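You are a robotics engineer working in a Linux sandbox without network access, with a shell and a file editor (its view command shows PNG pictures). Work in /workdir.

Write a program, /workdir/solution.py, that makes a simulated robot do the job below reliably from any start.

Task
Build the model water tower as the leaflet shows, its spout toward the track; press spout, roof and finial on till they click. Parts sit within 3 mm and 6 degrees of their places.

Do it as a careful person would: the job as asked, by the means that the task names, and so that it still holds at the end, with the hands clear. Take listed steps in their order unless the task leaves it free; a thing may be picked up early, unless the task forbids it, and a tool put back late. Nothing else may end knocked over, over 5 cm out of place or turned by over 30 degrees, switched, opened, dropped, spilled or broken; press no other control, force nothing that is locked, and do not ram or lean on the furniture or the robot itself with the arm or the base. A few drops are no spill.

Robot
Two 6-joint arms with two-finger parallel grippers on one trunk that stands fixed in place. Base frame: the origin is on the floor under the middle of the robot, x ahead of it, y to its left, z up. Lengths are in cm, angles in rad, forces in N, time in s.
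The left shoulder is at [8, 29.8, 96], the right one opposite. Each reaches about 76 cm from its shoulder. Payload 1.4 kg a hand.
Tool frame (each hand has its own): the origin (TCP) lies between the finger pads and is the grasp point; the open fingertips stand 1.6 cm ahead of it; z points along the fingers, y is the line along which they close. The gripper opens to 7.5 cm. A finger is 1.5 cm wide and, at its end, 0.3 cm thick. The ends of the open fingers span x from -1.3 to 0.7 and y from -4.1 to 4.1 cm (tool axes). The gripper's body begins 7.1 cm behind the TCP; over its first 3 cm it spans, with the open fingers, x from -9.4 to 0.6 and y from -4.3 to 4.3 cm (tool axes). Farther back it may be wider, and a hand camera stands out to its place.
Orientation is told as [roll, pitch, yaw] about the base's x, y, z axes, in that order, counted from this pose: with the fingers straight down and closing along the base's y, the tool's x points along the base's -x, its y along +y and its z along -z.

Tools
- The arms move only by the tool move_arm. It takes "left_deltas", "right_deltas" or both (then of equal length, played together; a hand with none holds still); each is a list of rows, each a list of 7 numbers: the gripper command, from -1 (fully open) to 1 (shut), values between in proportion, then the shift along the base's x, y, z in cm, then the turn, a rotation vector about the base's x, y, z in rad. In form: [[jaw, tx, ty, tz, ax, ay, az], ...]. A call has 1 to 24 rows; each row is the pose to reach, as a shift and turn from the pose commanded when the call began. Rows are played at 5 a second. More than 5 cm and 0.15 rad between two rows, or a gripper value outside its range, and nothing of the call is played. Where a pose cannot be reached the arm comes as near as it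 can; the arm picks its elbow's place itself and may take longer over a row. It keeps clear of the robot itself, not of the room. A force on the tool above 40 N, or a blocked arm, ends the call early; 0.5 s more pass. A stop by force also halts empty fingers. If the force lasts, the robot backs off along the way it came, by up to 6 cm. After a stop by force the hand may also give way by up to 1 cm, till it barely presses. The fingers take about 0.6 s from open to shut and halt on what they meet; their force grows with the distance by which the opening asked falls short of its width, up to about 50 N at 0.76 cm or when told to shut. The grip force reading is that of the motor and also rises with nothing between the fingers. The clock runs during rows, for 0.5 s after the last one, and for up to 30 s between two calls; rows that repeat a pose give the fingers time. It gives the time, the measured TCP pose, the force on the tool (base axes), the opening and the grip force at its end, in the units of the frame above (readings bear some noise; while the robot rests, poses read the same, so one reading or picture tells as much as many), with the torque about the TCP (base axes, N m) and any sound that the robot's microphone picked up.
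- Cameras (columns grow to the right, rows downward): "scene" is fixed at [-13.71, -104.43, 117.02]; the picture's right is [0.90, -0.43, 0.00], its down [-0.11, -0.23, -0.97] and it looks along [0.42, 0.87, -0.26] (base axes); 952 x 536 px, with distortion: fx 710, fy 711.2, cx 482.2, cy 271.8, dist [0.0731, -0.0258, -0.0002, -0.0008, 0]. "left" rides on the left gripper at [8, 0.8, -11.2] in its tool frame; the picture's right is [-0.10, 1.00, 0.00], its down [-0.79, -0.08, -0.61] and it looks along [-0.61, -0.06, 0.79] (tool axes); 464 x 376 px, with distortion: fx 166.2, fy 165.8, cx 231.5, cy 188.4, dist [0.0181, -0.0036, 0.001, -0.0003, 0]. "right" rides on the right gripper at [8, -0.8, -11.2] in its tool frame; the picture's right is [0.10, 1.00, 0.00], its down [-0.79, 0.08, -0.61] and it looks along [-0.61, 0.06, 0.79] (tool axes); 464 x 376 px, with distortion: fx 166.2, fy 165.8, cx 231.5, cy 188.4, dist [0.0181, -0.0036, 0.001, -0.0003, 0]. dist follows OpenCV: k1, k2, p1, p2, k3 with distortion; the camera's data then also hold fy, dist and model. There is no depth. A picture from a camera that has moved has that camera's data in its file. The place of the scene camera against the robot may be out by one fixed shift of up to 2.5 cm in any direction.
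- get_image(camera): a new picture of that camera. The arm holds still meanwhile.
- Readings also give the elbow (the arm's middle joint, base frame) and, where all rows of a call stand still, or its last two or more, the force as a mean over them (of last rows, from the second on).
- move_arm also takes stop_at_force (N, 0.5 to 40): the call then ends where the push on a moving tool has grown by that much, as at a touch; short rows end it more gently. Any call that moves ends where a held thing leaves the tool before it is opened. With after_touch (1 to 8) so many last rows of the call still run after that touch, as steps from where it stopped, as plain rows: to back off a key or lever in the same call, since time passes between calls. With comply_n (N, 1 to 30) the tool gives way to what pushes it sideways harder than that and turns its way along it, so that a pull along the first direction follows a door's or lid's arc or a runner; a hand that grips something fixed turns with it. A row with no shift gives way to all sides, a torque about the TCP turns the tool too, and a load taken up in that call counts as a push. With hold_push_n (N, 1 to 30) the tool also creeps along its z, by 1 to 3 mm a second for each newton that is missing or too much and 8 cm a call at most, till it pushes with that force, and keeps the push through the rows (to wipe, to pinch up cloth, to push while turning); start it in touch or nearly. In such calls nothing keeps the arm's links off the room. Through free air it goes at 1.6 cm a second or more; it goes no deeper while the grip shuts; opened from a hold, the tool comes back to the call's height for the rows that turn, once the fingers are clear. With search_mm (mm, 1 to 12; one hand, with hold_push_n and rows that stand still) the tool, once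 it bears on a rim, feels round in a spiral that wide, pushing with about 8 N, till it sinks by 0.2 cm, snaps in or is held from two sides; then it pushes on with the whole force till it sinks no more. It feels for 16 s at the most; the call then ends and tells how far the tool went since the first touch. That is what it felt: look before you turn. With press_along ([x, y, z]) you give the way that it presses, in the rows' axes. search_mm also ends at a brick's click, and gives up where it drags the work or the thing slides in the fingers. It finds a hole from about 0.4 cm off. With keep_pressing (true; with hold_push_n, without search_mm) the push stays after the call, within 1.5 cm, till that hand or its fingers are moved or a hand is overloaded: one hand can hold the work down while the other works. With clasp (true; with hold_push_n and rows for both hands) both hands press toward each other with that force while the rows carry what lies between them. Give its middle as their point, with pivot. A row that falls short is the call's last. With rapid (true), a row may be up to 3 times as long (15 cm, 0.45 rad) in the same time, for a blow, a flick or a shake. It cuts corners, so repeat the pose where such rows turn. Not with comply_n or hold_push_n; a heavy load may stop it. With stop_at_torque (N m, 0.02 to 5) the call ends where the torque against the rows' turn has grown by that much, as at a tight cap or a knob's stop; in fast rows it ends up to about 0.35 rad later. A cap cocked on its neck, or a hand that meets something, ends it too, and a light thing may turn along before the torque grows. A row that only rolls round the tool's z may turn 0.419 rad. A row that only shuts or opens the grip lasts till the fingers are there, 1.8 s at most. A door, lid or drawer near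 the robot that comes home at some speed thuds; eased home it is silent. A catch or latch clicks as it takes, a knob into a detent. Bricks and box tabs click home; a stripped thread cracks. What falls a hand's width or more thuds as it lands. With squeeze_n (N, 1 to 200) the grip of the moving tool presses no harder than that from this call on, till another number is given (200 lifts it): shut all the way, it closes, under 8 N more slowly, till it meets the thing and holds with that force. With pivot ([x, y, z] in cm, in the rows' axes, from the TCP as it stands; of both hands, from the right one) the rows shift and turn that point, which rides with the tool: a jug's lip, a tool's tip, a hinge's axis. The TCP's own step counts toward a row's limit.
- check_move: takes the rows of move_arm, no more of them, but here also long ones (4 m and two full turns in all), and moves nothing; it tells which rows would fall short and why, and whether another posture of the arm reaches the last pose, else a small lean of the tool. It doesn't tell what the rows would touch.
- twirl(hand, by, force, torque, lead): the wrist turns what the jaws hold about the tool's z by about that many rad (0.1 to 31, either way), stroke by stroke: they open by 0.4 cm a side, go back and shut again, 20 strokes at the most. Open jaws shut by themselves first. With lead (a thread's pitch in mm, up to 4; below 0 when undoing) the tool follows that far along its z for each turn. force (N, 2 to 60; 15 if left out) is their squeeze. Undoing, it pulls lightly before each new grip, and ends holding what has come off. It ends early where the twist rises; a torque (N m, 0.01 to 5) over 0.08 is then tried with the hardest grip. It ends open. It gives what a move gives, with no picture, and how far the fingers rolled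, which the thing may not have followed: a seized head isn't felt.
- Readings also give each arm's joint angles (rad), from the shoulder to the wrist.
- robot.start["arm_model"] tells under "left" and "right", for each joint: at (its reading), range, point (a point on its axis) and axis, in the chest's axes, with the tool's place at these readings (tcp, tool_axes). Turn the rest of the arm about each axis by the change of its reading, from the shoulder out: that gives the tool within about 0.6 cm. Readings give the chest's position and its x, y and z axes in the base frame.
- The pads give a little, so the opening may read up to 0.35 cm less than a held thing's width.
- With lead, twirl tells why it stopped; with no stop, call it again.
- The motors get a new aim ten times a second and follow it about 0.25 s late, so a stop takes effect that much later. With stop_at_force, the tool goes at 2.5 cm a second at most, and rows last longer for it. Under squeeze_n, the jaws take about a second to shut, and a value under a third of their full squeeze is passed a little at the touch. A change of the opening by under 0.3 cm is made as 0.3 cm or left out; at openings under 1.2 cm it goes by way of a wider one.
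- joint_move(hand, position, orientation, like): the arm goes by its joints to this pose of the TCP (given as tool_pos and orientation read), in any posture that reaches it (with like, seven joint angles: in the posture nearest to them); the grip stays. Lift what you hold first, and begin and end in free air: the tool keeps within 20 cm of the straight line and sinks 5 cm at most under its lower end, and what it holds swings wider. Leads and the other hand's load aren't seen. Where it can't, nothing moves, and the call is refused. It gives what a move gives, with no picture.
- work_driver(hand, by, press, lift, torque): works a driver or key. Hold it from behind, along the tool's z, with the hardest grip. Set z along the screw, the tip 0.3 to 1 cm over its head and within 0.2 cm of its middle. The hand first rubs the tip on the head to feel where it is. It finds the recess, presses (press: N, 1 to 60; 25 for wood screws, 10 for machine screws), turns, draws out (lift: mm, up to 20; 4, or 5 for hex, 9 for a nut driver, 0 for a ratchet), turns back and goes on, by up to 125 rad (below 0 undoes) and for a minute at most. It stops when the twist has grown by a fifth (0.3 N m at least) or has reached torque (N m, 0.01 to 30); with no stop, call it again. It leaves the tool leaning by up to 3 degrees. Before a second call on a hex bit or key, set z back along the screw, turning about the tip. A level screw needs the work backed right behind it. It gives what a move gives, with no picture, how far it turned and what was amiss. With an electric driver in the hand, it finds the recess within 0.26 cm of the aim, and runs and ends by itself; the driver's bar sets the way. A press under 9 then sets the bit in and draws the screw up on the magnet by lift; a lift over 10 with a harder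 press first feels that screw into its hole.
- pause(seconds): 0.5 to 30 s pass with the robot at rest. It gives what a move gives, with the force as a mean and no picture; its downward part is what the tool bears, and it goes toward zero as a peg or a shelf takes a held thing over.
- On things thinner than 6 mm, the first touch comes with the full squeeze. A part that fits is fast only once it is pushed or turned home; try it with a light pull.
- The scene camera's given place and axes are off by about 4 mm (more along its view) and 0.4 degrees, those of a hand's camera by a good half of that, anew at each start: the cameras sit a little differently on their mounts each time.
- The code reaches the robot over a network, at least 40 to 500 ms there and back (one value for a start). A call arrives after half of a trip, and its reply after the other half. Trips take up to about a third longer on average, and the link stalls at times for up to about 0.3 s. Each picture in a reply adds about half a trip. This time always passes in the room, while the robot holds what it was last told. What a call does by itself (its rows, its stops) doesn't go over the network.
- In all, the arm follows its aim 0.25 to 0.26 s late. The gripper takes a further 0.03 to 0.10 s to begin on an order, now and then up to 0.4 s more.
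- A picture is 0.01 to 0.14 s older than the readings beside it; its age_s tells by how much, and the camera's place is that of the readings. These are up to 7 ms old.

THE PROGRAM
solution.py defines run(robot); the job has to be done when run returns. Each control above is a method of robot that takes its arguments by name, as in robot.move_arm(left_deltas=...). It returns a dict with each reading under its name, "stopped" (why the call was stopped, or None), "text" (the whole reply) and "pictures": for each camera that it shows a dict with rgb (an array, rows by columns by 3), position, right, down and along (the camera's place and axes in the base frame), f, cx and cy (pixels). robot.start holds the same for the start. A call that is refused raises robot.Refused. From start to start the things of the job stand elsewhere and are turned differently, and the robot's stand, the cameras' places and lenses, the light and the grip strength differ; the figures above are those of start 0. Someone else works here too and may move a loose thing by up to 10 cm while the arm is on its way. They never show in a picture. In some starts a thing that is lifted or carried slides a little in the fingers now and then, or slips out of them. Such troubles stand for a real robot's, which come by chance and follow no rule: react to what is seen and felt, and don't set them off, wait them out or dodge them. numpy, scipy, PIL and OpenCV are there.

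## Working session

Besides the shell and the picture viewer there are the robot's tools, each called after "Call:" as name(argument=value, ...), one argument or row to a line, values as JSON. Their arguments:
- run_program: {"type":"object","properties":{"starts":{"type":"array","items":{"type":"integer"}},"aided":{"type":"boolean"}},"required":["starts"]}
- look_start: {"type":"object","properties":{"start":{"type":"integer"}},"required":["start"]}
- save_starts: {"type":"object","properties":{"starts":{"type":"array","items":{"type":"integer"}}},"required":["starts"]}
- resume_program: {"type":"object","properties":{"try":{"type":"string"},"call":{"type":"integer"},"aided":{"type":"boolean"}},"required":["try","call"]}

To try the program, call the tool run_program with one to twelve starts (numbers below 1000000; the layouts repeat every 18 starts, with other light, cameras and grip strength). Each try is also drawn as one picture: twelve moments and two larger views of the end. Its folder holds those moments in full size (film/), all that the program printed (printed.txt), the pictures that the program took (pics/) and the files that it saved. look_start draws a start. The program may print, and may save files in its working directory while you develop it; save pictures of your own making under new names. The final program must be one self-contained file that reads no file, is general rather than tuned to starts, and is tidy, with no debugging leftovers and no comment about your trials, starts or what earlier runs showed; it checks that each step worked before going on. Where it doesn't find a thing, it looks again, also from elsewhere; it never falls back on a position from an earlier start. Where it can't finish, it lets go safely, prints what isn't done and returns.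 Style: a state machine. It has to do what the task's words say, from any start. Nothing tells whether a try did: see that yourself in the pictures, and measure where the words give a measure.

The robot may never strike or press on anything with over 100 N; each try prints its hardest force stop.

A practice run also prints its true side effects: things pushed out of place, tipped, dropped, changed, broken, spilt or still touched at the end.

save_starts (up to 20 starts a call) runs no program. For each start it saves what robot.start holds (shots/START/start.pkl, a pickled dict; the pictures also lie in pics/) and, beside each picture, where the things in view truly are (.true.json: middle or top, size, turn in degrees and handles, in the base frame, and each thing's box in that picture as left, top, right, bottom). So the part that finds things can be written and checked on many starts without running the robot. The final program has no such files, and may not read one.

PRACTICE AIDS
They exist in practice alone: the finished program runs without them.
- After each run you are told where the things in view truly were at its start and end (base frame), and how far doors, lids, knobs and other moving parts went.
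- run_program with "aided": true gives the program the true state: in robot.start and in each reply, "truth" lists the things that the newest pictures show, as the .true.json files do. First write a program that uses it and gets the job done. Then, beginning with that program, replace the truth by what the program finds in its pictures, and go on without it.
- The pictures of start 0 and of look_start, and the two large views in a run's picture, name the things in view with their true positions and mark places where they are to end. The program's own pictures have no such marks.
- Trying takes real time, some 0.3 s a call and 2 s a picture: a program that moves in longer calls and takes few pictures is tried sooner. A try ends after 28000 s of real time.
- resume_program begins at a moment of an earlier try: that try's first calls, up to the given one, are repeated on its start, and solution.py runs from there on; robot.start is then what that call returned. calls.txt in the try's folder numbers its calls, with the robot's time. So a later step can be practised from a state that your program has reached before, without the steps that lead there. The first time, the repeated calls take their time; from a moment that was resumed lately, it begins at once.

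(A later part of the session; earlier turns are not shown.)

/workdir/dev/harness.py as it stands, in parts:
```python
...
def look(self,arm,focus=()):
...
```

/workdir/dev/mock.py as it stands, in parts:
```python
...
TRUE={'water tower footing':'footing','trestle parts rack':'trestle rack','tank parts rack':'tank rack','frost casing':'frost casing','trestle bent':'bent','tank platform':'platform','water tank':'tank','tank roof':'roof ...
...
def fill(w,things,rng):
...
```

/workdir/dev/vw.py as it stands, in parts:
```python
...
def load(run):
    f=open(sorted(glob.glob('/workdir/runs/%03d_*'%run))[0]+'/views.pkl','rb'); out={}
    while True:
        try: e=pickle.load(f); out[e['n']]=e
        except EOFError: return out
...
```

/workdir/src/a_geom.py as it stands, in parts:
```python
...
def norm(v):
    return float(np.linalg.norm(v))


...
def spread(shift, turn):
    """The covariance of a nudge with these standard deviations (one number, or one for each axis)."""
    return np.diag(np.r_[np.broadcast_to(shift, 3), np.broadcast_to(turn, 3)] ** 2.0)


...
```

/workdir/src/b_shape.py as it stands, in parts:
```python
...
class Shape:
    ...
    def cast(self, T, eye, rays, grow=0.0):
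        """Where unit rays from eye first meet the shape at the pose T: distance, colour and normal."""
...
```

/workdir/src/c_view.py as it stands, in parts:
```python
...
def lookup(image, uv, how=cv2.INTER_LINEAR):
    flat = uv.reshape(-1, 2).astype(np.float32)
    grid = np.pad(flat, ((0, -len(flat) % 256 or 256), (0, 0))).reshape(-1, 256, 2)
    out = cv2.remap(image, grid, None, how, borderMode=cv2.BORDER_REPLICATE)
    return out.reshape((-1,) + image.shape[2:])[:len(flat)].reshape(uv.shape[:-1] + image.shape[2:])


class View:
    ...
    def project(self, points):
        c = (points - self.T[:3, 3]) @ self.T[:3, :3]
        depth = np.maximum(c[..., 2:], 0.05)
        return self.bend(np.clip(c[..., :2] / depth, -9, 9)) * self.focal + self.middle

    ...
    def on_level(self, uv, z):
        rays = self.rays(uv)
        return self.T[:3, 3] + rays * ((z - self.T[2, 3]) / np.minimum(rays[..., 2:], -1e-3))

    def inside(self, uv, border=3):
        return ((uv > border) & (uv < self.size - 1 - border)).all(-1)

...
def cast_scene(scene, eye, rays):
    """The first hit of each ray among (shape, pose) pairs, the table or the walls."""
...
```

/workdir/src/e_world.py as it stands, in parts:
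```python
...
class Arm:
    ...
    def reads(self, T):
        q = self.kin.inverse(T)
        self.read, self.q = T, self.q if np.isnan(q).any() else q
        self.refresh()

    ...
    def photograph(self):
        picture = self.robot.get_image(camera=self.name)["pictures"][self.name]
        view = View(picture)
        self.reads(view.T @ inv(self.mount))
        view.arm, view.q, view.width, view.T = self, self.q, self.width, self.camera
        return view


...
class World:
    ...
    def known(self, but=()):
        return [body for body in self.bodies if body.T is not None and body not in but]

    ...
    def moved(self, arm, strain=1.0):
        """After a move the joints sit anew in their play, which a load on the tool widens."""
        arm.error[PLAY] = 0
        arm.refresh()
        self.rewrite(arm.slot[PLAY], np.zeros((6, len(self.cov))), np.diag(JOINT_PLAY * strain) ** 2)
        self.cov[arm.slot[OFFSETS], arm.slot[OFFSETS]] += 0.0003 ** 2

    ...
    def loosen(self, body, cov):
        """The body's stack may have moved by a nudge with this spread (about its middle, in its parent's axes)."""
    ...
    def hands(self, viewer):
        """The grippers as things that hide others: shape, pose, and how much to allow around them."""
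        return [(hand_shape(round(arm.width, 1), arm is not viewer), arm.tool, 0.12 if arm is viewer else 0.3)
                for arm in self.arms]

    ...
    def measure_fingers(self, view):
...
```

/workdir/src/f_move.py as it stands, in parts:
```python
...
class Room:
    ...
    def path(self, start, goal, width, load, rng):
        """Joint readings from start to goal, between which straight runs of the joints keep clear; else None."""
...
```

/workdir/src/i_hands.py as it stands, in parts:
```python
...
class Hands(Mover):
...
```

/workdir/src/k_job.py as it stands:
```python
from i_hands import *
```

View /workdir/m.png

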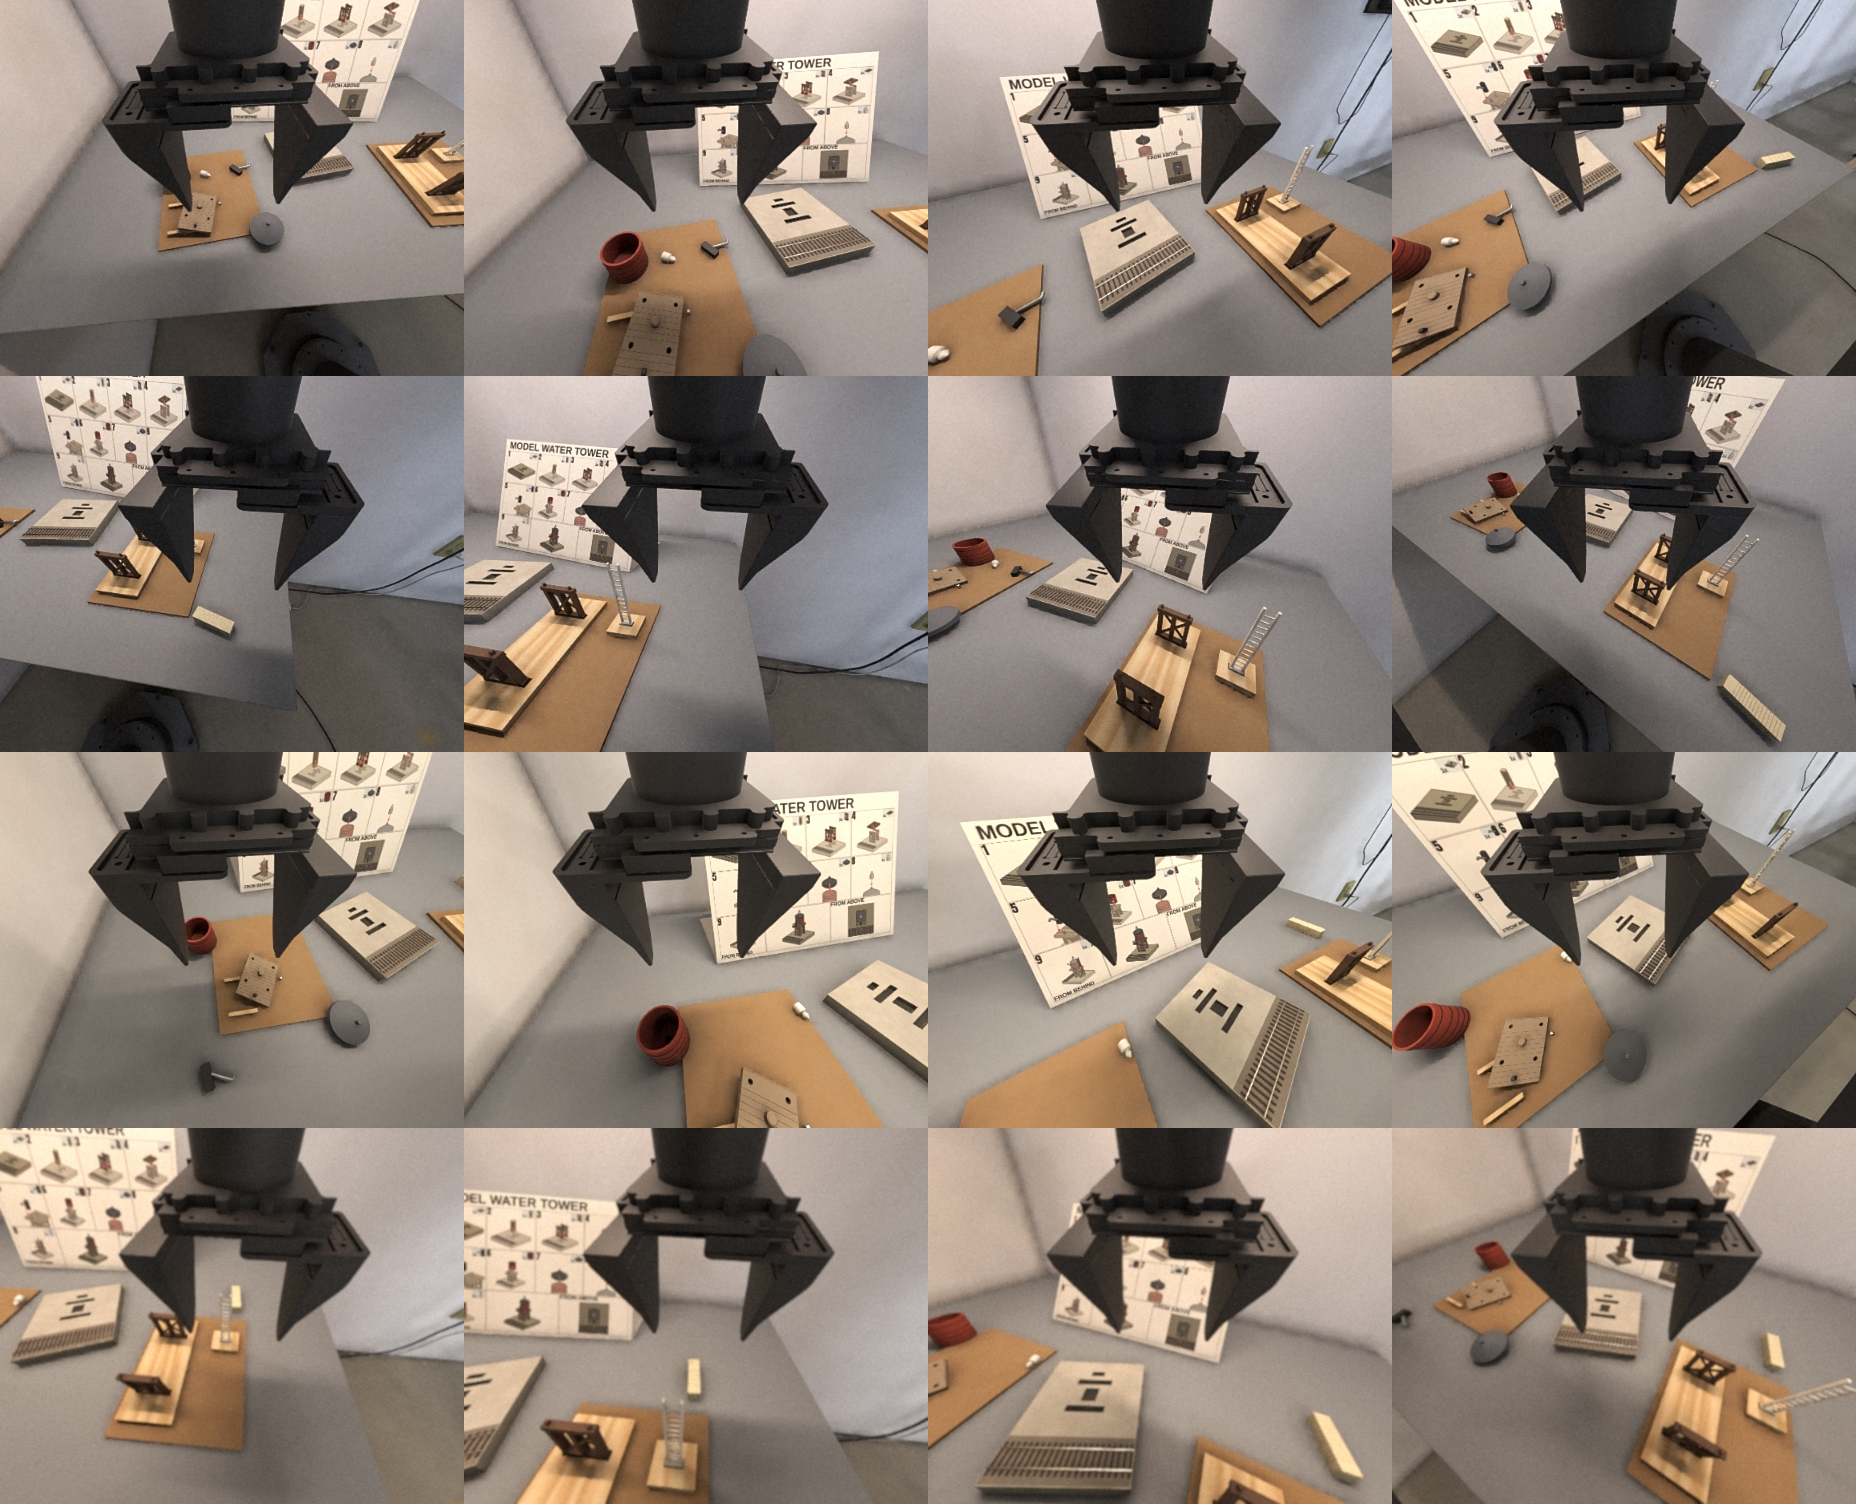

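```bash
cd /workdir && cat > dev/replay.py <<'EOF'
"""replays the recorded surveys"""
import sys,pickle,glob,time; sys.path.insert(0,'/workdir/dev')
from mock import *
from k_job import *
class Replay:
    def __init__(s,n):
        d=pickle.load(open(glob.glob('/workdir/runs/01[78]_start%d/survey.pkl'%n)[0],'rb')); s.start=d['start']; s.shots=d['shots']
        th={}
        for t in s.start['truth']+sum((x['truth'] for x in s.shots),[]): th[(t['name'],tuple(np.round(np.array(t['centre'])/3)))]=t
        s.things=list(th.values())
    def get_image(s,camera): return dict(pictures={camera:s.picture})
    def go(s,w,i):
        x=s.shots[i]; s.picture=x['picture']
        for a,(T,q,width) in zip(w.arms,x['reads']): a.q=q; a.reads(T); a.sent=T
        a=w.arms[x['hand']=='right']; w.moved(a); return a
    def begin(s,w):
        for a in w.arms: s.picture=s.start['pictures'][a.name]; yield a
EOF
cat > dev/t22.py <<'EOF'
# reference poses and colour statistics from truth
from replay import *
out={}
for n in map(int,sys.argv[2:]):
    r=Replay(n); w=Hands(r); fill(w,r.things,np.random.default_rng(0)); truth={b:next((t for t in r.things if TRUE[t['name']]==b.name and norm(np.array(t['centre'])-b.centre)<2),None) for b in w.known()}
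    for a in r.begin(w): w.measure_fingers(a.photograph())
    for b in w.known():
        if truth[b] and 0<truth[b]['tilt']<45: w.loosen(b,spread(.05,.1))
    S=[]
    for i in range(8):
        a=r.go(w,i); ok=[b for b in w.known() if truth[b] and truth[b]['tilt']<45 and b.part is not LEAFLET]
        fits=w.look(a,ok); v=a.photograph(); uv=np.mgrid[2:464:3,2:376:3].reshape(2,-1).T.astype(float); eye=v.T[:3,3]
        cs=[]
        for d in ((0,0),(1.5,0),(-1.5,0),(0,1.5),(0,-1.5)):
            rays=v.rays(uv+d); cs.append(cast_scene([(b.shape,b.pose) for b in ok],eye,rays)[1])
        col=cs[0]; keep=np.all([(c==col).all(1) for c in cs],0); rays=v.rays(uv)
        for s,T,g in w.hands(a): keep&=np.isinf(s.cast(T,eye,rays,.8)[0])
        g=v.on_level(uv,72); tab=(col==TABLE_GREY).all(1); area=(g[:,0]>24)&(g[:,0]<58)&(g[:,1]>w.bodies[1].T[1,3]-14)&(g[:,1]<w.bodies[2].T[1,3]+18)
        keep&=~tab|area; rgb=lookup(v.smooth,uv); white=np.median(rgb[keep&tab],0)
        col,rgb=col[keep],rgb[keep]
        for b in w.known():
            if truth[b] and truth[b]['tilt']>45 and b.part is not SPOUT:
                p=v.project(b.centre+np.random.default_rng(0).normal(size=(10,3))*.15); ry=v.rays(p)
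                if v.inside(p).all() and all(np.isinf(s.cast(T,eye,ry,.8)[0]).all() for s,T,g in w.hands(a)): col=np.vstack([col,np.tile(b.shape.colours[0],(10,1))]); rgb=np.vstack([rgb,lookup(v.smooth,p)])
        S.append((col,rgb,white))
        print(n,i,white,' '.join('%s %.2f'%(b.name[-6:],f.match) for b,f in fits.items() if f.count>8))
    out[n]=S
pickle.dump(out,open(sys.argv[1],'wb'))
EOF
cd dev; export OMP_NUM_THREADS=1; (python t22.py /tmp/c1.pkl 0 1 2 3 4 5 6 7 8 > /tmp/a.txt 2>&1 & python t22.py /tmp/c2.pkl 9 10 11 12 13 14 15 16 17 > /tmp/b.txt 2>&1; wait); head -24 /tmp/a.txt; python - <<'EOF'
import pickle,numpy as np
np.set_printoptions(precision=2,suppress=True,linewidth=200)
D={**pickle.load(open('/tmp/c1.pkl','rb')),**pickle.load(open('/tmp/c2.pkl','rb'))}
col=np.vstack([c for S in D.values() for c,r,w in S]); t=np.vstack([np.log((r+8)/(w+8)) for S in D.values() for c,r,w in S])
f=np.c_[t.mean(1),t[:,0]-t[:,2],t[:,1]-(t[:,0]+t[:,2])/2]
for c in np.unique(col,axis=0):
    m=(col==c).all(1); med=np.median(f[m],0); print(c,m.sum(),(np.exp(np.median(t[m],0))*158-8).round(),'med',med,'q10',np.percentile(f[m],10,0)-med,'q90',np.percentile(f[m],90,0)-med)
EOF
```

```text
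0 0 [132.04 124.17 119.81] ooting 0.47 e rack 0.67 k rack 0.68 bent 0.59 bent 0.52 atform 0.67 roof 0.58 ladder 0.32
0 1 [163.45 154.63 149.87] ooting 0.77 e rack 0.78 k rack 0.79 atform 0.75 tank 0.69 roof 0.69
0 2 [132.23 124.59 121.05] ooting 0.77 e rack 0.77 k rack 0.86 bent 0.52 bent 0.53 ladder 0.44
0 3 [139.05 130.79 126.25] ooting 0.66 e rack 0.66 k rack 0.73 atform 0.64 tank 0.91 roof 0.58
0 4 [136.3 129.1 126. ] ooting 0.74 e rack 0.64 k rack 0.85 bent 0.52
0 5 [146.5  138.99 136.05] ooting 0.82 e rack 0.71 bent 0.65 bent 0.60 ladder 0.61
0 6 [139.53 132.07 129.18] ooting 0.74 e rack 0.77 k rack 0.84 bent 0.55 bent 0.68 atform 0.70 tank 0.76 roof 0.49 ladder 0.71
0 7 [118.83 111.98 109.53] ooting 0.59 e rack 0.70 k rack 0.53 bent 0.65 bent 0.70 atform 0.61 tank 0.70 roof 0.44 ladder 0.59
1 0 [112.98  98.8   84.85] ooting 0.68 e rack 0.74 k rack 0.67 bent 0.52 atform 0.63 roof 0.48
1 1 [154.   141.62 131.39] ooting 0.75 e rack 0.83 k rack 0.70 atform 0.71 tank 0.69 roof 0.68
1 2 [145.08 132.29 123.11] ooting 0.74 e rack 0.78 k rack 0.73 casing 0.77 bent 0.50 bent 0.51 tank 0.73 roof 0.69 ladder 0.47
1 3 [132.06 119.31 109.5 ] ooting 0.71 e rack 0.60 k rack 0.68 casing 0.78 atform 0.65 tank 0.70 roof 0.58 ladder 0.60
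1 4 [107.68  96.82  90.09] ooting 0.70 e rack 0.64 k rack 0.80 casing 0.38 bent 0.54 roof 0.47 ladder 0.42
1 5 [153.11 142.69 135.48] ooting 0.70 e rack 0.63 casing 0.59 bent 0.65 bent 0.58 ladder 0.57
1 6 [146.2  137.01 129.76] ooting 0.81 e rack 0.79 k rack 0.70 casing 0.59 bent 0.60 bent 0.70 tank 0.74 roof 0.48 ladder 0.57
1 7 [122.05 111.56 104.37] ooting 0.57 e rack 0.68 k rack 0.59 casing 0.66 bent 0.61 bent 0.82 atform 0.52 tank 0.67 ladder 0.49
2 0 [119.61 112.16 104.95] ooting 0.77 k rack 0.63 atform 0.56 roof 0.45
2 1 [135.24 126.65 118.76] ooting 0.93 k rack 0.67 atform 0.67 tank 0.67 roof 0.45
2 2 [117.52 110.63 104.09] ooting 0.89 e rack 0.71 k rack 0.74 bent 0.59 atform 0.63 tank 0.71 roof 0.53 ladder 0.64
2 3 [99.85 93.92 88.05] ooting 0.71 e rack 0.69 k rack 0.65 casing 0.60 bent 0.55 atform 0.58 tank 0.73 roof 0.57 ladder 0.40
2 4 [94.03 92.33 89.6 ] ooting 0.83 e rack 0.65 k rack 0.81 casing 0.69 bent 0.57 bent 0.62 tank 0.72 roof 0.66
2 5 [118.22 115.31 111.98] ooting 0.89 e rack 0.80 k rack 0.86 bent 0.57 ladder 0.43
2 6 [113.93 110.69 107.07] ooting 0.90 e rack 0.76 k rack 0.75 bent 0.56 atform 0.58 tank 0.71 roof 0.63
2 7 [85.39 83.79 81.3 ] ooting 0.69 e rack 0.63 k rack 0.77 casing 0.53 bent 0.53 bent 0.59 atform 0.48 roof 0.48 ladder 0.36
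[48. 46. 48.] 28 [58. 49. 40.] med [-1.02  0.18 -0.  ] q10 [-0.43 -0.14 -0.03] q90 [0.23 0.21 0.04]
[55. 52. 45.] 2745 [59. 54. 46.] med [-0.96  0.19  0.02] q10 [-0.41 -0.06 -0.02] q90 [0.33 0.1  0.03]
[80. 32. 28.] 3413 [58. 24. 19.] med [-1.41  0.86 -0.28] q10 [-0.8  -0.15 -0.11] q90 [0.39 0.2  0.05]
[80. 52. 42.] 10258 [68. 52. 40.] med [-0.97  0.44 -0.02] q10 [-0.38 -0.08 -0.02] q90 [0.5  0.14 0.04]
[110. 112. 120.] 9643 [113. 113. 116.] med [-0.26 -0.03 -0.01] q10 [-0.31 -0.02 -0.01] q90 [0.16 0.03 0.01]
[140. 125. 105.] 18731 [122. 111.  98.] med [-0.29  0.21  0.01] q10 [-0.33 -0.04 -0.01] q90 [0.26 0.08 0.01]
[150. 150. 150.] 440407 [150. 150. 150.] med [ 0. -0. -0.] q10 [-0.29 -0.02 -0.01] q90 [0.16 0.02 0.01]
[165.  65.  55.] 7026 [96. 45. 37.] med [-0.92  0.83 -0.25] q10 [-0.32 -0.12 -0.03] q90 [0.31 0.11 0.04]
[165. 135. 100.] 10002 [155. 133. 109.] med [-0.13  0.34  0.02] q10 [-0.38 -0.03 -0.01] q90 [0.21 0.03 0.01]
[200. 150.  95.] 164919 [169. 134.  96.] med [-0.14  0.53  0.04] q10 [-0.32 -0.04 -0.01] q90 [0.16 0.03 0.01]
[205. 195. 170.] 57436 [203. 193. 175.] med [0.23 0.14 0.02] q10 [-0.66 -0.02 -0.01] q90 [0.16 0.02 0.01]
[205. 205. 205.] 1175 [167. 157. 142.] med [0.03 0.13 0.02] q10 [-0.29 -0.08 -0.01] q90 [0.23 0.12 0.02]
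[235. 225. 180.] 3529 [166. 149. 117.] med [-0.05  0.26  0.06] q10 [-0.39 -0.07 -0.01] q90 [0.51 0.15 0.01]
[240. 205. 145.] 46607 [216. 183. 135.] med [0.15 0.44 0.06] q10 [-0.49 -0.09 -0.01] q90 [0.22 0.1  0.01]
[245. 240. 230.] 657 [208. 201. 188.] med [0.27 0.09 0.02] q10 [-0.34 -0.03 -0.01] q90 [0.24 0.05 0.01]
```

```bash
cd /workdir; wc -l src/*.py dev/*.py; cat src/a_geom.py src/b_shape.py
```

```text
   192 src/a_geom.py
   159 src/b_shape.py
   221 src/c_view.py
   191 src/d_parts.py
   280 src/e_world.py
   222 src/f_move.py
   173 src/g_grasp.py
   180 src/i_hands.py
     1 src/k_job.py
    82 dev/ba.py
    53 dev/ex.py
    86 dev/harness.py
    40 dev/mock.py
     7 dev/ov.py
    97 dev/pparts.py
    17 dev/rect.py
    17 dev/replay.py
    13 dev/sh.py
    13 dev/sheet.py
    18 dev/steps.py
    17 dev/t1.py
    14 dev/t10.py
    13 dev/t11.py
    34 dev/t12.py
    21 dev/t13.py
    16 dev/t14.py
    16 dev/t15.py
    12 dev/t16.py
    10 dev/t17.py
     9 dev/t18.py
    15 dev/t19.py
    14 dev/t2.py
    14 dev/t20.py
    13 dev/t21.py
    28 dev/t22.py
    13 dev/t3.py
    14 dev/t4.py
    42 dev/t5.py
     8 dev/t6.py
     9 dev/t7.py
    14 dev/t8.py
    36 dev/t9.py
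    16 dev/tk.py
    15 dev/vw.py
  2475 total
import math

import cv2
import numpy as np

# ----------------------------------------------------------------------------
# Rigid motions (4 x 4 matrices, cm and rad)
# ----------------------------------------------------------------------------
X, Y, Z = np.eye(3)
HAND_DOWN = np.diag([-1.0, 1.0, -1.0])


def unit(v):
    v = np.asarray(v, float)
    return v / np.maximum(np.linalg.norm(v, axis=-1, keepdims=True), 1e-12)


def norm(v):
    return float(np.linalg.norm(v))


def wrap(a):
    return (a + np.pi) % (2 * np.pi) - np.pi


def rot(v):
    return cv2.Rodrigues(np.asarray(v, float))[0]


def rotvec(R):
    w = 0.5 * np.array([R[2, 1] - R[1, 2], R[0, 2] - R[2, 0], R[1, 0] - R[0, 1]])
    s, c = norm(w), 0.5 * (R[0, 0] + R[1, 1] + R[2, 2] - 1)
    if s > 1e-4:
        return w * (math.atan2(s, c) / s)
    return w if c > 0 else cv2.Rodrigues(np.array(R))[0].ravel()


def pose(R=None, p=(0, 0, 0)):
    T = np.eye(4)
    if R is not None:
        T[:3, :3] = R
    T[:3, 3] = p
    return T


def inv(T):
    return pose(T[:3, :3].T, -T[:3, :3].T @ T[:3, 3])


def apply(T, pts):
    return np.asarray(pts, float) @ T[:3, :3].T + T[:3, 3]


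def shifted(T, d):
    return pose(T[:3, :3], T[:3, 3] + d)


def nudged(T, d):
    """T shifted by d[:3] and turned about its own origin by d[3:], both in the parent's axes."""
    return pose(rot(d[3:6]) @ T[:3, :3], T[:3, 3] + d[:3])


def gap(A, B):
    """The nudge that takes A to B."""
    return np.r_[B[:3, 3] - A[:3, 3], rotvec(B[:3, :3] @ A[:3, :3].T)]


def carry(r):
    """The matrix that turns a nudge about some point into the same nudge about that point plus r."""
    A = np.eye(6)
    A[:3, 3:] = [[0, r[2], -r[1]], [-r[2], 0, r[0]], [r[1], -r[0], 0]]
    return A


def turned(R):
    """The matrix that carries a nudge from the axes R into their parent's."""
    return np.kron(np.eye(2), R)


def spread(shift, turn):
    """The covariance of a nudge with these standard deviations (one number, or one for each axis)."""
    return np.diag(np.r_[np.broadcast_to(shift, 3), np.broadcast_to(turn, 3)] ** 2.0)


def between(A, B, s):
    return nudged(A, s * gap(A, B))


def yaw_of(T):
    return math.atan2(T[1, 0], T[0, 0])


def angle(a, b):
    return math.acos(float(np.clip(unit(a) @ unit(b), -1, 1)))


def turn_onto(a, b):
    """The shortest rotation that takes direction a to direction b."""
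    axis = np.cross(unit(a), unit(b))
    if norm(axis) < 1e-9:
        axis = np.cross(a, X if abs(unit(a)[0]) < 0.9 else Y)
    return rot(unit(axis) * angle(a, b))


def tool_axes(closing, fingers):
    y, z = unit(closing), unit(fingers)
    return np.column_stack([np.cross(y, z), y, z])


def from_rpy(rpy):
    return rot(Z * rpy[2]) @ rot(Y * rpy[1]) @ rot(X * rpy[0]) @ HAND_DOWN


def to_rpy(R):
    M = R @ HAND_DOWN
    return [math.atan2(M[2, 1], M[2, 2]), -math.asin(float(np.clip(M[2, 0], -1, 1))),
            math.atan2(M[1, 0], M[0, 0])]


# ----------------------------------------------------------------------------
# Arm kinematics: base turn, three parallel pitch joints, wrist yaw, wrist roll
# ----------------------------------------------------------------------------
REAL_JOINTS = [0, 1, 3, 4, 5, 6]


class Kinematics:
    def __init__(self, model, chest):
        self.at = np.array(model["at"])[REAL_JOINTS]
        self.limits = np.array(model["range"])[REAL_JOINTS]
        self.points = apply(chest, np.array(model["point"])[REAL_JOINTS])
        self.axes = unit(np.array(model["axis"])[REAL_JOINTS] @ chest[:3, :3].T)
        u, _, vt = np.linalg.svd(np.array(model["tool_axes"]).T)
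        self.tool = chest @ pose(u @ vt, model["tcp"])
        p, a = self.points, self.axes
        wrist = p[5] + a[5] * ((p[4] - p[5]) @ a[5])
        self.wrist_in_tool = apply(inv(self.tool), wrist)
        out = unit(np.cross(a[1], Z))
        self.azimuth = math.atan2(out[1], out[0])
        flat = [np.array([(v - p[0]) @ out, v[2]]) for v in (p[1], p[2], p[3], wrist)]
        self.shoulder = flat[0]
        self.lengths = [norm(flat[i + 1] - flat[i]) for i in range(3)]
        self.slopes = [math.atan2(*(flat[i + 1] - flat[i])[::-1]) for i in range(3)]
        self.turn_sense = np.sign(a[0, 2])
        hand = unit(wrist - p[3])
        self.yaw_sense = np.sign(a[4] @ np.cross(hand, a[1]))
        along = a[5] * np.sign(a[5] @ self.tool[:3, 2])
        self.roll_sense = np.sign(a[5] @ along)
        self.yaw_at = math.asin(along @ a[1])
        across = self.tool[:3, :3].T @ np.cross(hand, a[1])
        self.roll_at = math.atan2(across[1], across[0])

    def chain(self, q):
        """The joints' points and axes, and the tool's pose, at the joint angles q."""
        T = np.eye(4)
        points, axes = np.zeros((6, 3)), np.zeros((6, 3))
        for i in range(6):
            points[i], axes[i] = apply(T, self.points[i]), T[:3, :3] @ self.axes[i]
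            R = rot(self.axes[i] * (q[i] - self.at[i]))
            T = T @ pose(R, self.points[i] - R @ self.points[i])
        return points, axes, T @ self.tool

    def forward(self, q):
        return self.chain(q)[2]

    def inverse(self, T):
        """The joint angles for the tool pose (or poses) T with the elbow up; NaN beyond reach."""
        R = T[..., :3, :3]
        w, along = R @ self.wrist_in_tool + T[..., :3, 3], R[..., 2]
        dx, dy = w[..., 0] - self.points[0, 0], w[..., 1] - self.points[0, 1]
        azimuth = np.arctan2(dy, dx)
        ca, sa = np.cos(azimuth), np.sin(azimuth)
        slope = np.arctan2(along[..., 2], along[..., 0] * ca + along[..., 1] * sa)
        slope = slope - 2 * np.pi * (slope > np.pi / 2)
        cs, ss = np.cos(slope), np.sin(slope)
        a, b, c = self.lengths
        r, h = np.hypot(dx, dy) - c * cs - self.shoulder[0], w[..., 2] - c * ss - self.shoulder[1]
        d = np.hypot(r, h)
        d = np.where((abs(a - b) + 5 < d) & (d < a + b), d, np.nan)
        upper = np.arctan2(h, r) + np.arccos((a * a + d * d - b * b) / (2 * a * d))
        fore = upper - np.arccos((d * d - a * a - b * b) / (2 * a * b))
        pitch = [self.slopes[0] - upper, self.slopes[1] - fore, self.slopes[2] - slope]
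        across = np.einsum("...i,...ij->...j", np.stack([-ss * ca, -ss * sa, cs], -1), R)
        yaw = np.arcsin(np.clip(along[..., 1] * ca - along[..., 0] * sa, -1, 1))
        roll = np.arctan2(across[..., 1], across[..., 0])
        return wrap(self.at + np.stack([self.turn_sense * (azimuth - self.azimuth), pitch[0], pitch[1] - pitch[0],
                                        pitch[2] - pitch[1], self.yaw_sense * (yaw - self.yaw_at),
                                        -self.roll_sense * (roll - self.roll_at)], -1))

    def slack(self, q):
        """How far (rad) the joints keep from their limits and from a stretched elbow or a folded wrist."""
        room = np.minimum(q - self.limits[:, 0], self.limits[:, 1] - q)
        return np.nan_to_num((room - [0, 0, 0.25, 0, 0.2, 0]).min(-1), nan=-1.0)
from a_geom import *
from scipy.spatial import ConvexHull

# ----------------------------------------------------------------------------
# Shapes: unions of convex solids, with the edges that a camera can see
# ----------------------------------------------------------------------------
SIDES = 16


def ring(r, z, n=SIDES):
    a = np.arange(n) * 2 * np.pi / n
    return np.column_stack([r * np.cos(a), r * np.sin(a), np.full(n, float(z))])


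def corners(lo, hi):
    return np.array([[x, y, z] for x in (lo[0], hi[0]) for y in (lo[1], hi[1]) for z in (lo[2], hi[2])], float)


class Shape:
    def __init__(self, step):
        self.step = step
        self.faces, self.colours, self.hulls, self.flanks = [], [], [], []
        self.points, self.tangents, self.weights = [np.zeros((0, 3))], [np.zeros((0, 3))], [np.zeros(0)]

    def line(self, a, b, weight=1.0):
        n = max(1, round(norm(b - a) / self.step))
        margin = min(0.1, 0.12 / norm(b - a))
        s = margin + (1 - 2 * margin) * (np.arange(n) + 0.5) / n
        self.points.append(a + np.outer(s, b - a))
        self.tangents.append(np.tile(unit(b - a), (n, 1)))
        self.weights.append(np.full(n, weight))

    def circle(self, r, z, T, weight=1.0):
        p = ring(r, z, max(8, round(2 * np.pi * r / self.step)))
        self.points.append(apply(T, p))
        self.tangents.append(unit(np.cross(Z, p)) @ T[:3, :3].T)
        self.weights.append(np.full(len(p), weight))

    def solid(self, vertices, colour, weight=1.0):
        hull = ConvexHull(vertices)
        planes = hull.equations
        self.faces.append(planes[np.unique(planes.round(3) + 0.0, axis=0, return_index=True)[1]])
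        self.colours.append(colour)
        self.hulls.append(np.asarray(vertices, float)[hull.vertices])
        for i, others in enumerate(hull.neighbors if weight else []):
            for j in others[others > i]:
                if planes[i, :3] @ planes[j, :3] < 0.95:
                    self.line(*hull.points[np.intersect1d(hull.simplices[i], hull.simplices[j])], weight)
        return self

    def box(self, x, y, z, colour, weight=1.0):
        """A box; each span is a pair, or a width about zero."""
        spans = [s if np.ndim(s) else (-s / 2, s / 2) for s in (x, y, z)]
        return self.solid(corners(*zip(*spans)), colour, weight)

    def lathe(self, profile, colour, T=np.eye(4), weight=1.0, rims=True):
        """A convex body of revolution about T's z axis from (radius, height) pairs."""
        self.solid(apply(T, np.vstack([ring(r, z) for r, z in profile])), colour, 0)
        if weight:
            self.flanks += [(T, a, b, weight) for a, b in zip(profile, profile[1:])]
            for r, z in profile:
                if rims and r > 0.15:
                    self.circle(r, z, T, weight)
        return self

    def rod(self, a, b, r, colour, weight=1.0):
        a, b = np.array(a, float), np.array(b, float)
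        return self.lathe([(r, 0), (r, norm(b - a))], colour, pose(turn_onto(Z, b - a), a), weight, False)

    def patch(self, outline, colour, weight=1.0):
        """A level area of another colour: a print, or the dark mouth of a pocket."""
        outline = np.array(outline, float)
        self.solid(np.vstack([outline + 0.004 * Z, outline - 0.02 * Z]), colour, 0)
        for a, b in zip(outline, np.roll(outline, 1, axis=0)):
            self.line(a, b, weight)
        return self

    def pocket(self, x, y, z, wide, long, colour, weight=1.0):
        return self.patch([[x + i * wide / 2, y + j * long / 2, z] for i, j in ((-1, -1), (1, -1), (1, 1), (-1, 1))],
                          colour, weight)

    def bore(self, x, y, z, r, colour, weight=1.0):
        T = pose(None, [x, y, z])
        self.solid(apply(T, np.vstack([ring(r, -0.004), ring(r, 0.004)])), colour, 0)
        self.circle(r, 0, T, weight)
        return self

    def done(self):
        self.points, self.tangents = np.vstack(self.points), np.vstack(self.tangents)
        self.weights = np.concatenate(self.weights)
        self.planes = np.vstack(self.faces)
        self.owner = np.repeat(np.arange(len(self.faces)), [len(f) for f in self.faces])
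        self.first = np.searchsorted(self.owner, np.arange(len(self.faces)))
        self.colours = np.array(self.colours, float)
        self.vertices = np.vstack(self.hulls)
        self.low, self.high = self.vertices.min(0), self.vertices.max(0)
        self.centre = (self.low + self.high) / 2
        self.radius = float(np.linalg.norm(self.vertices - self.centre, axis=1).max())
        return self

    def skin(self, spacing):
        """Points spread over the surface about that far apart, the corners among them."""
        points = [self.vertices]
        for vertices in self.hulls:
            for a, b, c in vertices[ConvexHull(vertices).simplices]:
                n = math.ceil(2 * max(norm(b - a), norm(c - a), norm(c - b)) / spacing)
                i, j = np.nonzero(np.add.outer(np.arange(n + 1), np.arange(n + 1)) <= n)
                points.append(a + np.outer(i / n, b - a) + np.outer(j / n, c - a))
        points = np.vstack(points)
        points = points[self.distance(np.eye(4), points) > -0.03]
        return points[np.unique(np.floor(points / spacing), axis=0, return_index=True)[1]]

    def outline(self, eye):
        """Edge points, their tangents and weights, with the flanks of round solids as seen from eye."""
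        points, tangents, weights = [self.points], [self.tangents], [self.weights]
        for T, (r0, z0), (r1, z1), weight in self.flanks:
            e = (eye - T[:3, 3]) @ T[:3, :3]
            c = (r0 + (r1 - r0) * (e[2] - z0) / (z1 - z0)) / max(math.hypot(e[0], e[1]), 1e-6)
            if abs(c) < 0.97:
                n = max(1, round(math.hypot(z1 - z0, r1 - r0) / self.step))
                for side in (-1, 1):
                    phi = math.atan2(e[1], e[0]) + side * math.acos(c)
                    a, b = (apply(T, [r * math.cos(phi), r * math.sin(phi), z]) for r, z in ((r0, z0), (r1, z1)))
                    points.append(a + np.outer((np.arange(n) + 0.5) / n, b - a))
                    tangents.append(np.tile(unit(b - a), (n, 1)))
                    weights.append(np.full(n, weight))
        return np.vstack(points), np.vstack(tangents), np.concatenate(weights)

    def cast(self, T, eye, rays, grow=0.0):
        """Where unit rays from eye first meet the shape at the pose T: distance, colour and normal."""
        depth, colour, normal = np.full(len(rays), np.inf), np.zeros((len(rays), 3)), np.zeros((len(rays), 3))
        to = apply(T, self.centre) - eye
        ahead, reach = rays @ to, self.radius + 2 * grow
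        near = np.flatnonzero((to @ to - ahead ** 2 < reach ** 2) & (ahead > -reach))
        if len(near):
            normals = self.planes[:, :3] @ T[:3, :3].T
            height = normals @ (eye - T[:3, 3]) + self.planes[:, 3] - grow
            slope = (normals @ rays[near].T).astype(np.float32)
            slope[np.abs(slope) < 1e-7] = 1e-7
            t = -height[:, None].astype(np.float32) / slope
            enter = np.where(slope < 0, t, -np.inf)
            t_in = np.maximum.reduceat(enter, self.first)
            t_out = np.minimum.reduceat(np.where(slope > 0, t, np.inf), self.first)
            t_in[(t_in > t_out) | (t_in < 0)] = np.inf
            which = t_in.argmin(0)
            depth[near], colour[near] = t_in.min(0), self.colours[which]
            normal[near] = normals[np.where(self.owner[:, None] == which, enter, -np.inf).argmax(0)]
        return depth, colour, normal

    def distance(self, T, points):
        """A lower bound of each point's distance from the shape at the pose T; below zero inside."""
        local = (points - T[:3, 3]) @ T[:3, :3]
        d = np.linalg.norm(np.maximum(np.maximum(self.low - local, local - self.high), 0), axis=1)
        near = np.flatnonzero(d < 2 + 0.3 * self.radius)
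        if len(near):
            height = self.planes[:, :3] @ local[near].T + self.planes[:, 3:]
            inner = np.maximum.reduceat(height, self.first).min(0)
            d[near] = np.where(d[near] > 0, np.maximum(d[near], inner), inner)
        return d
```

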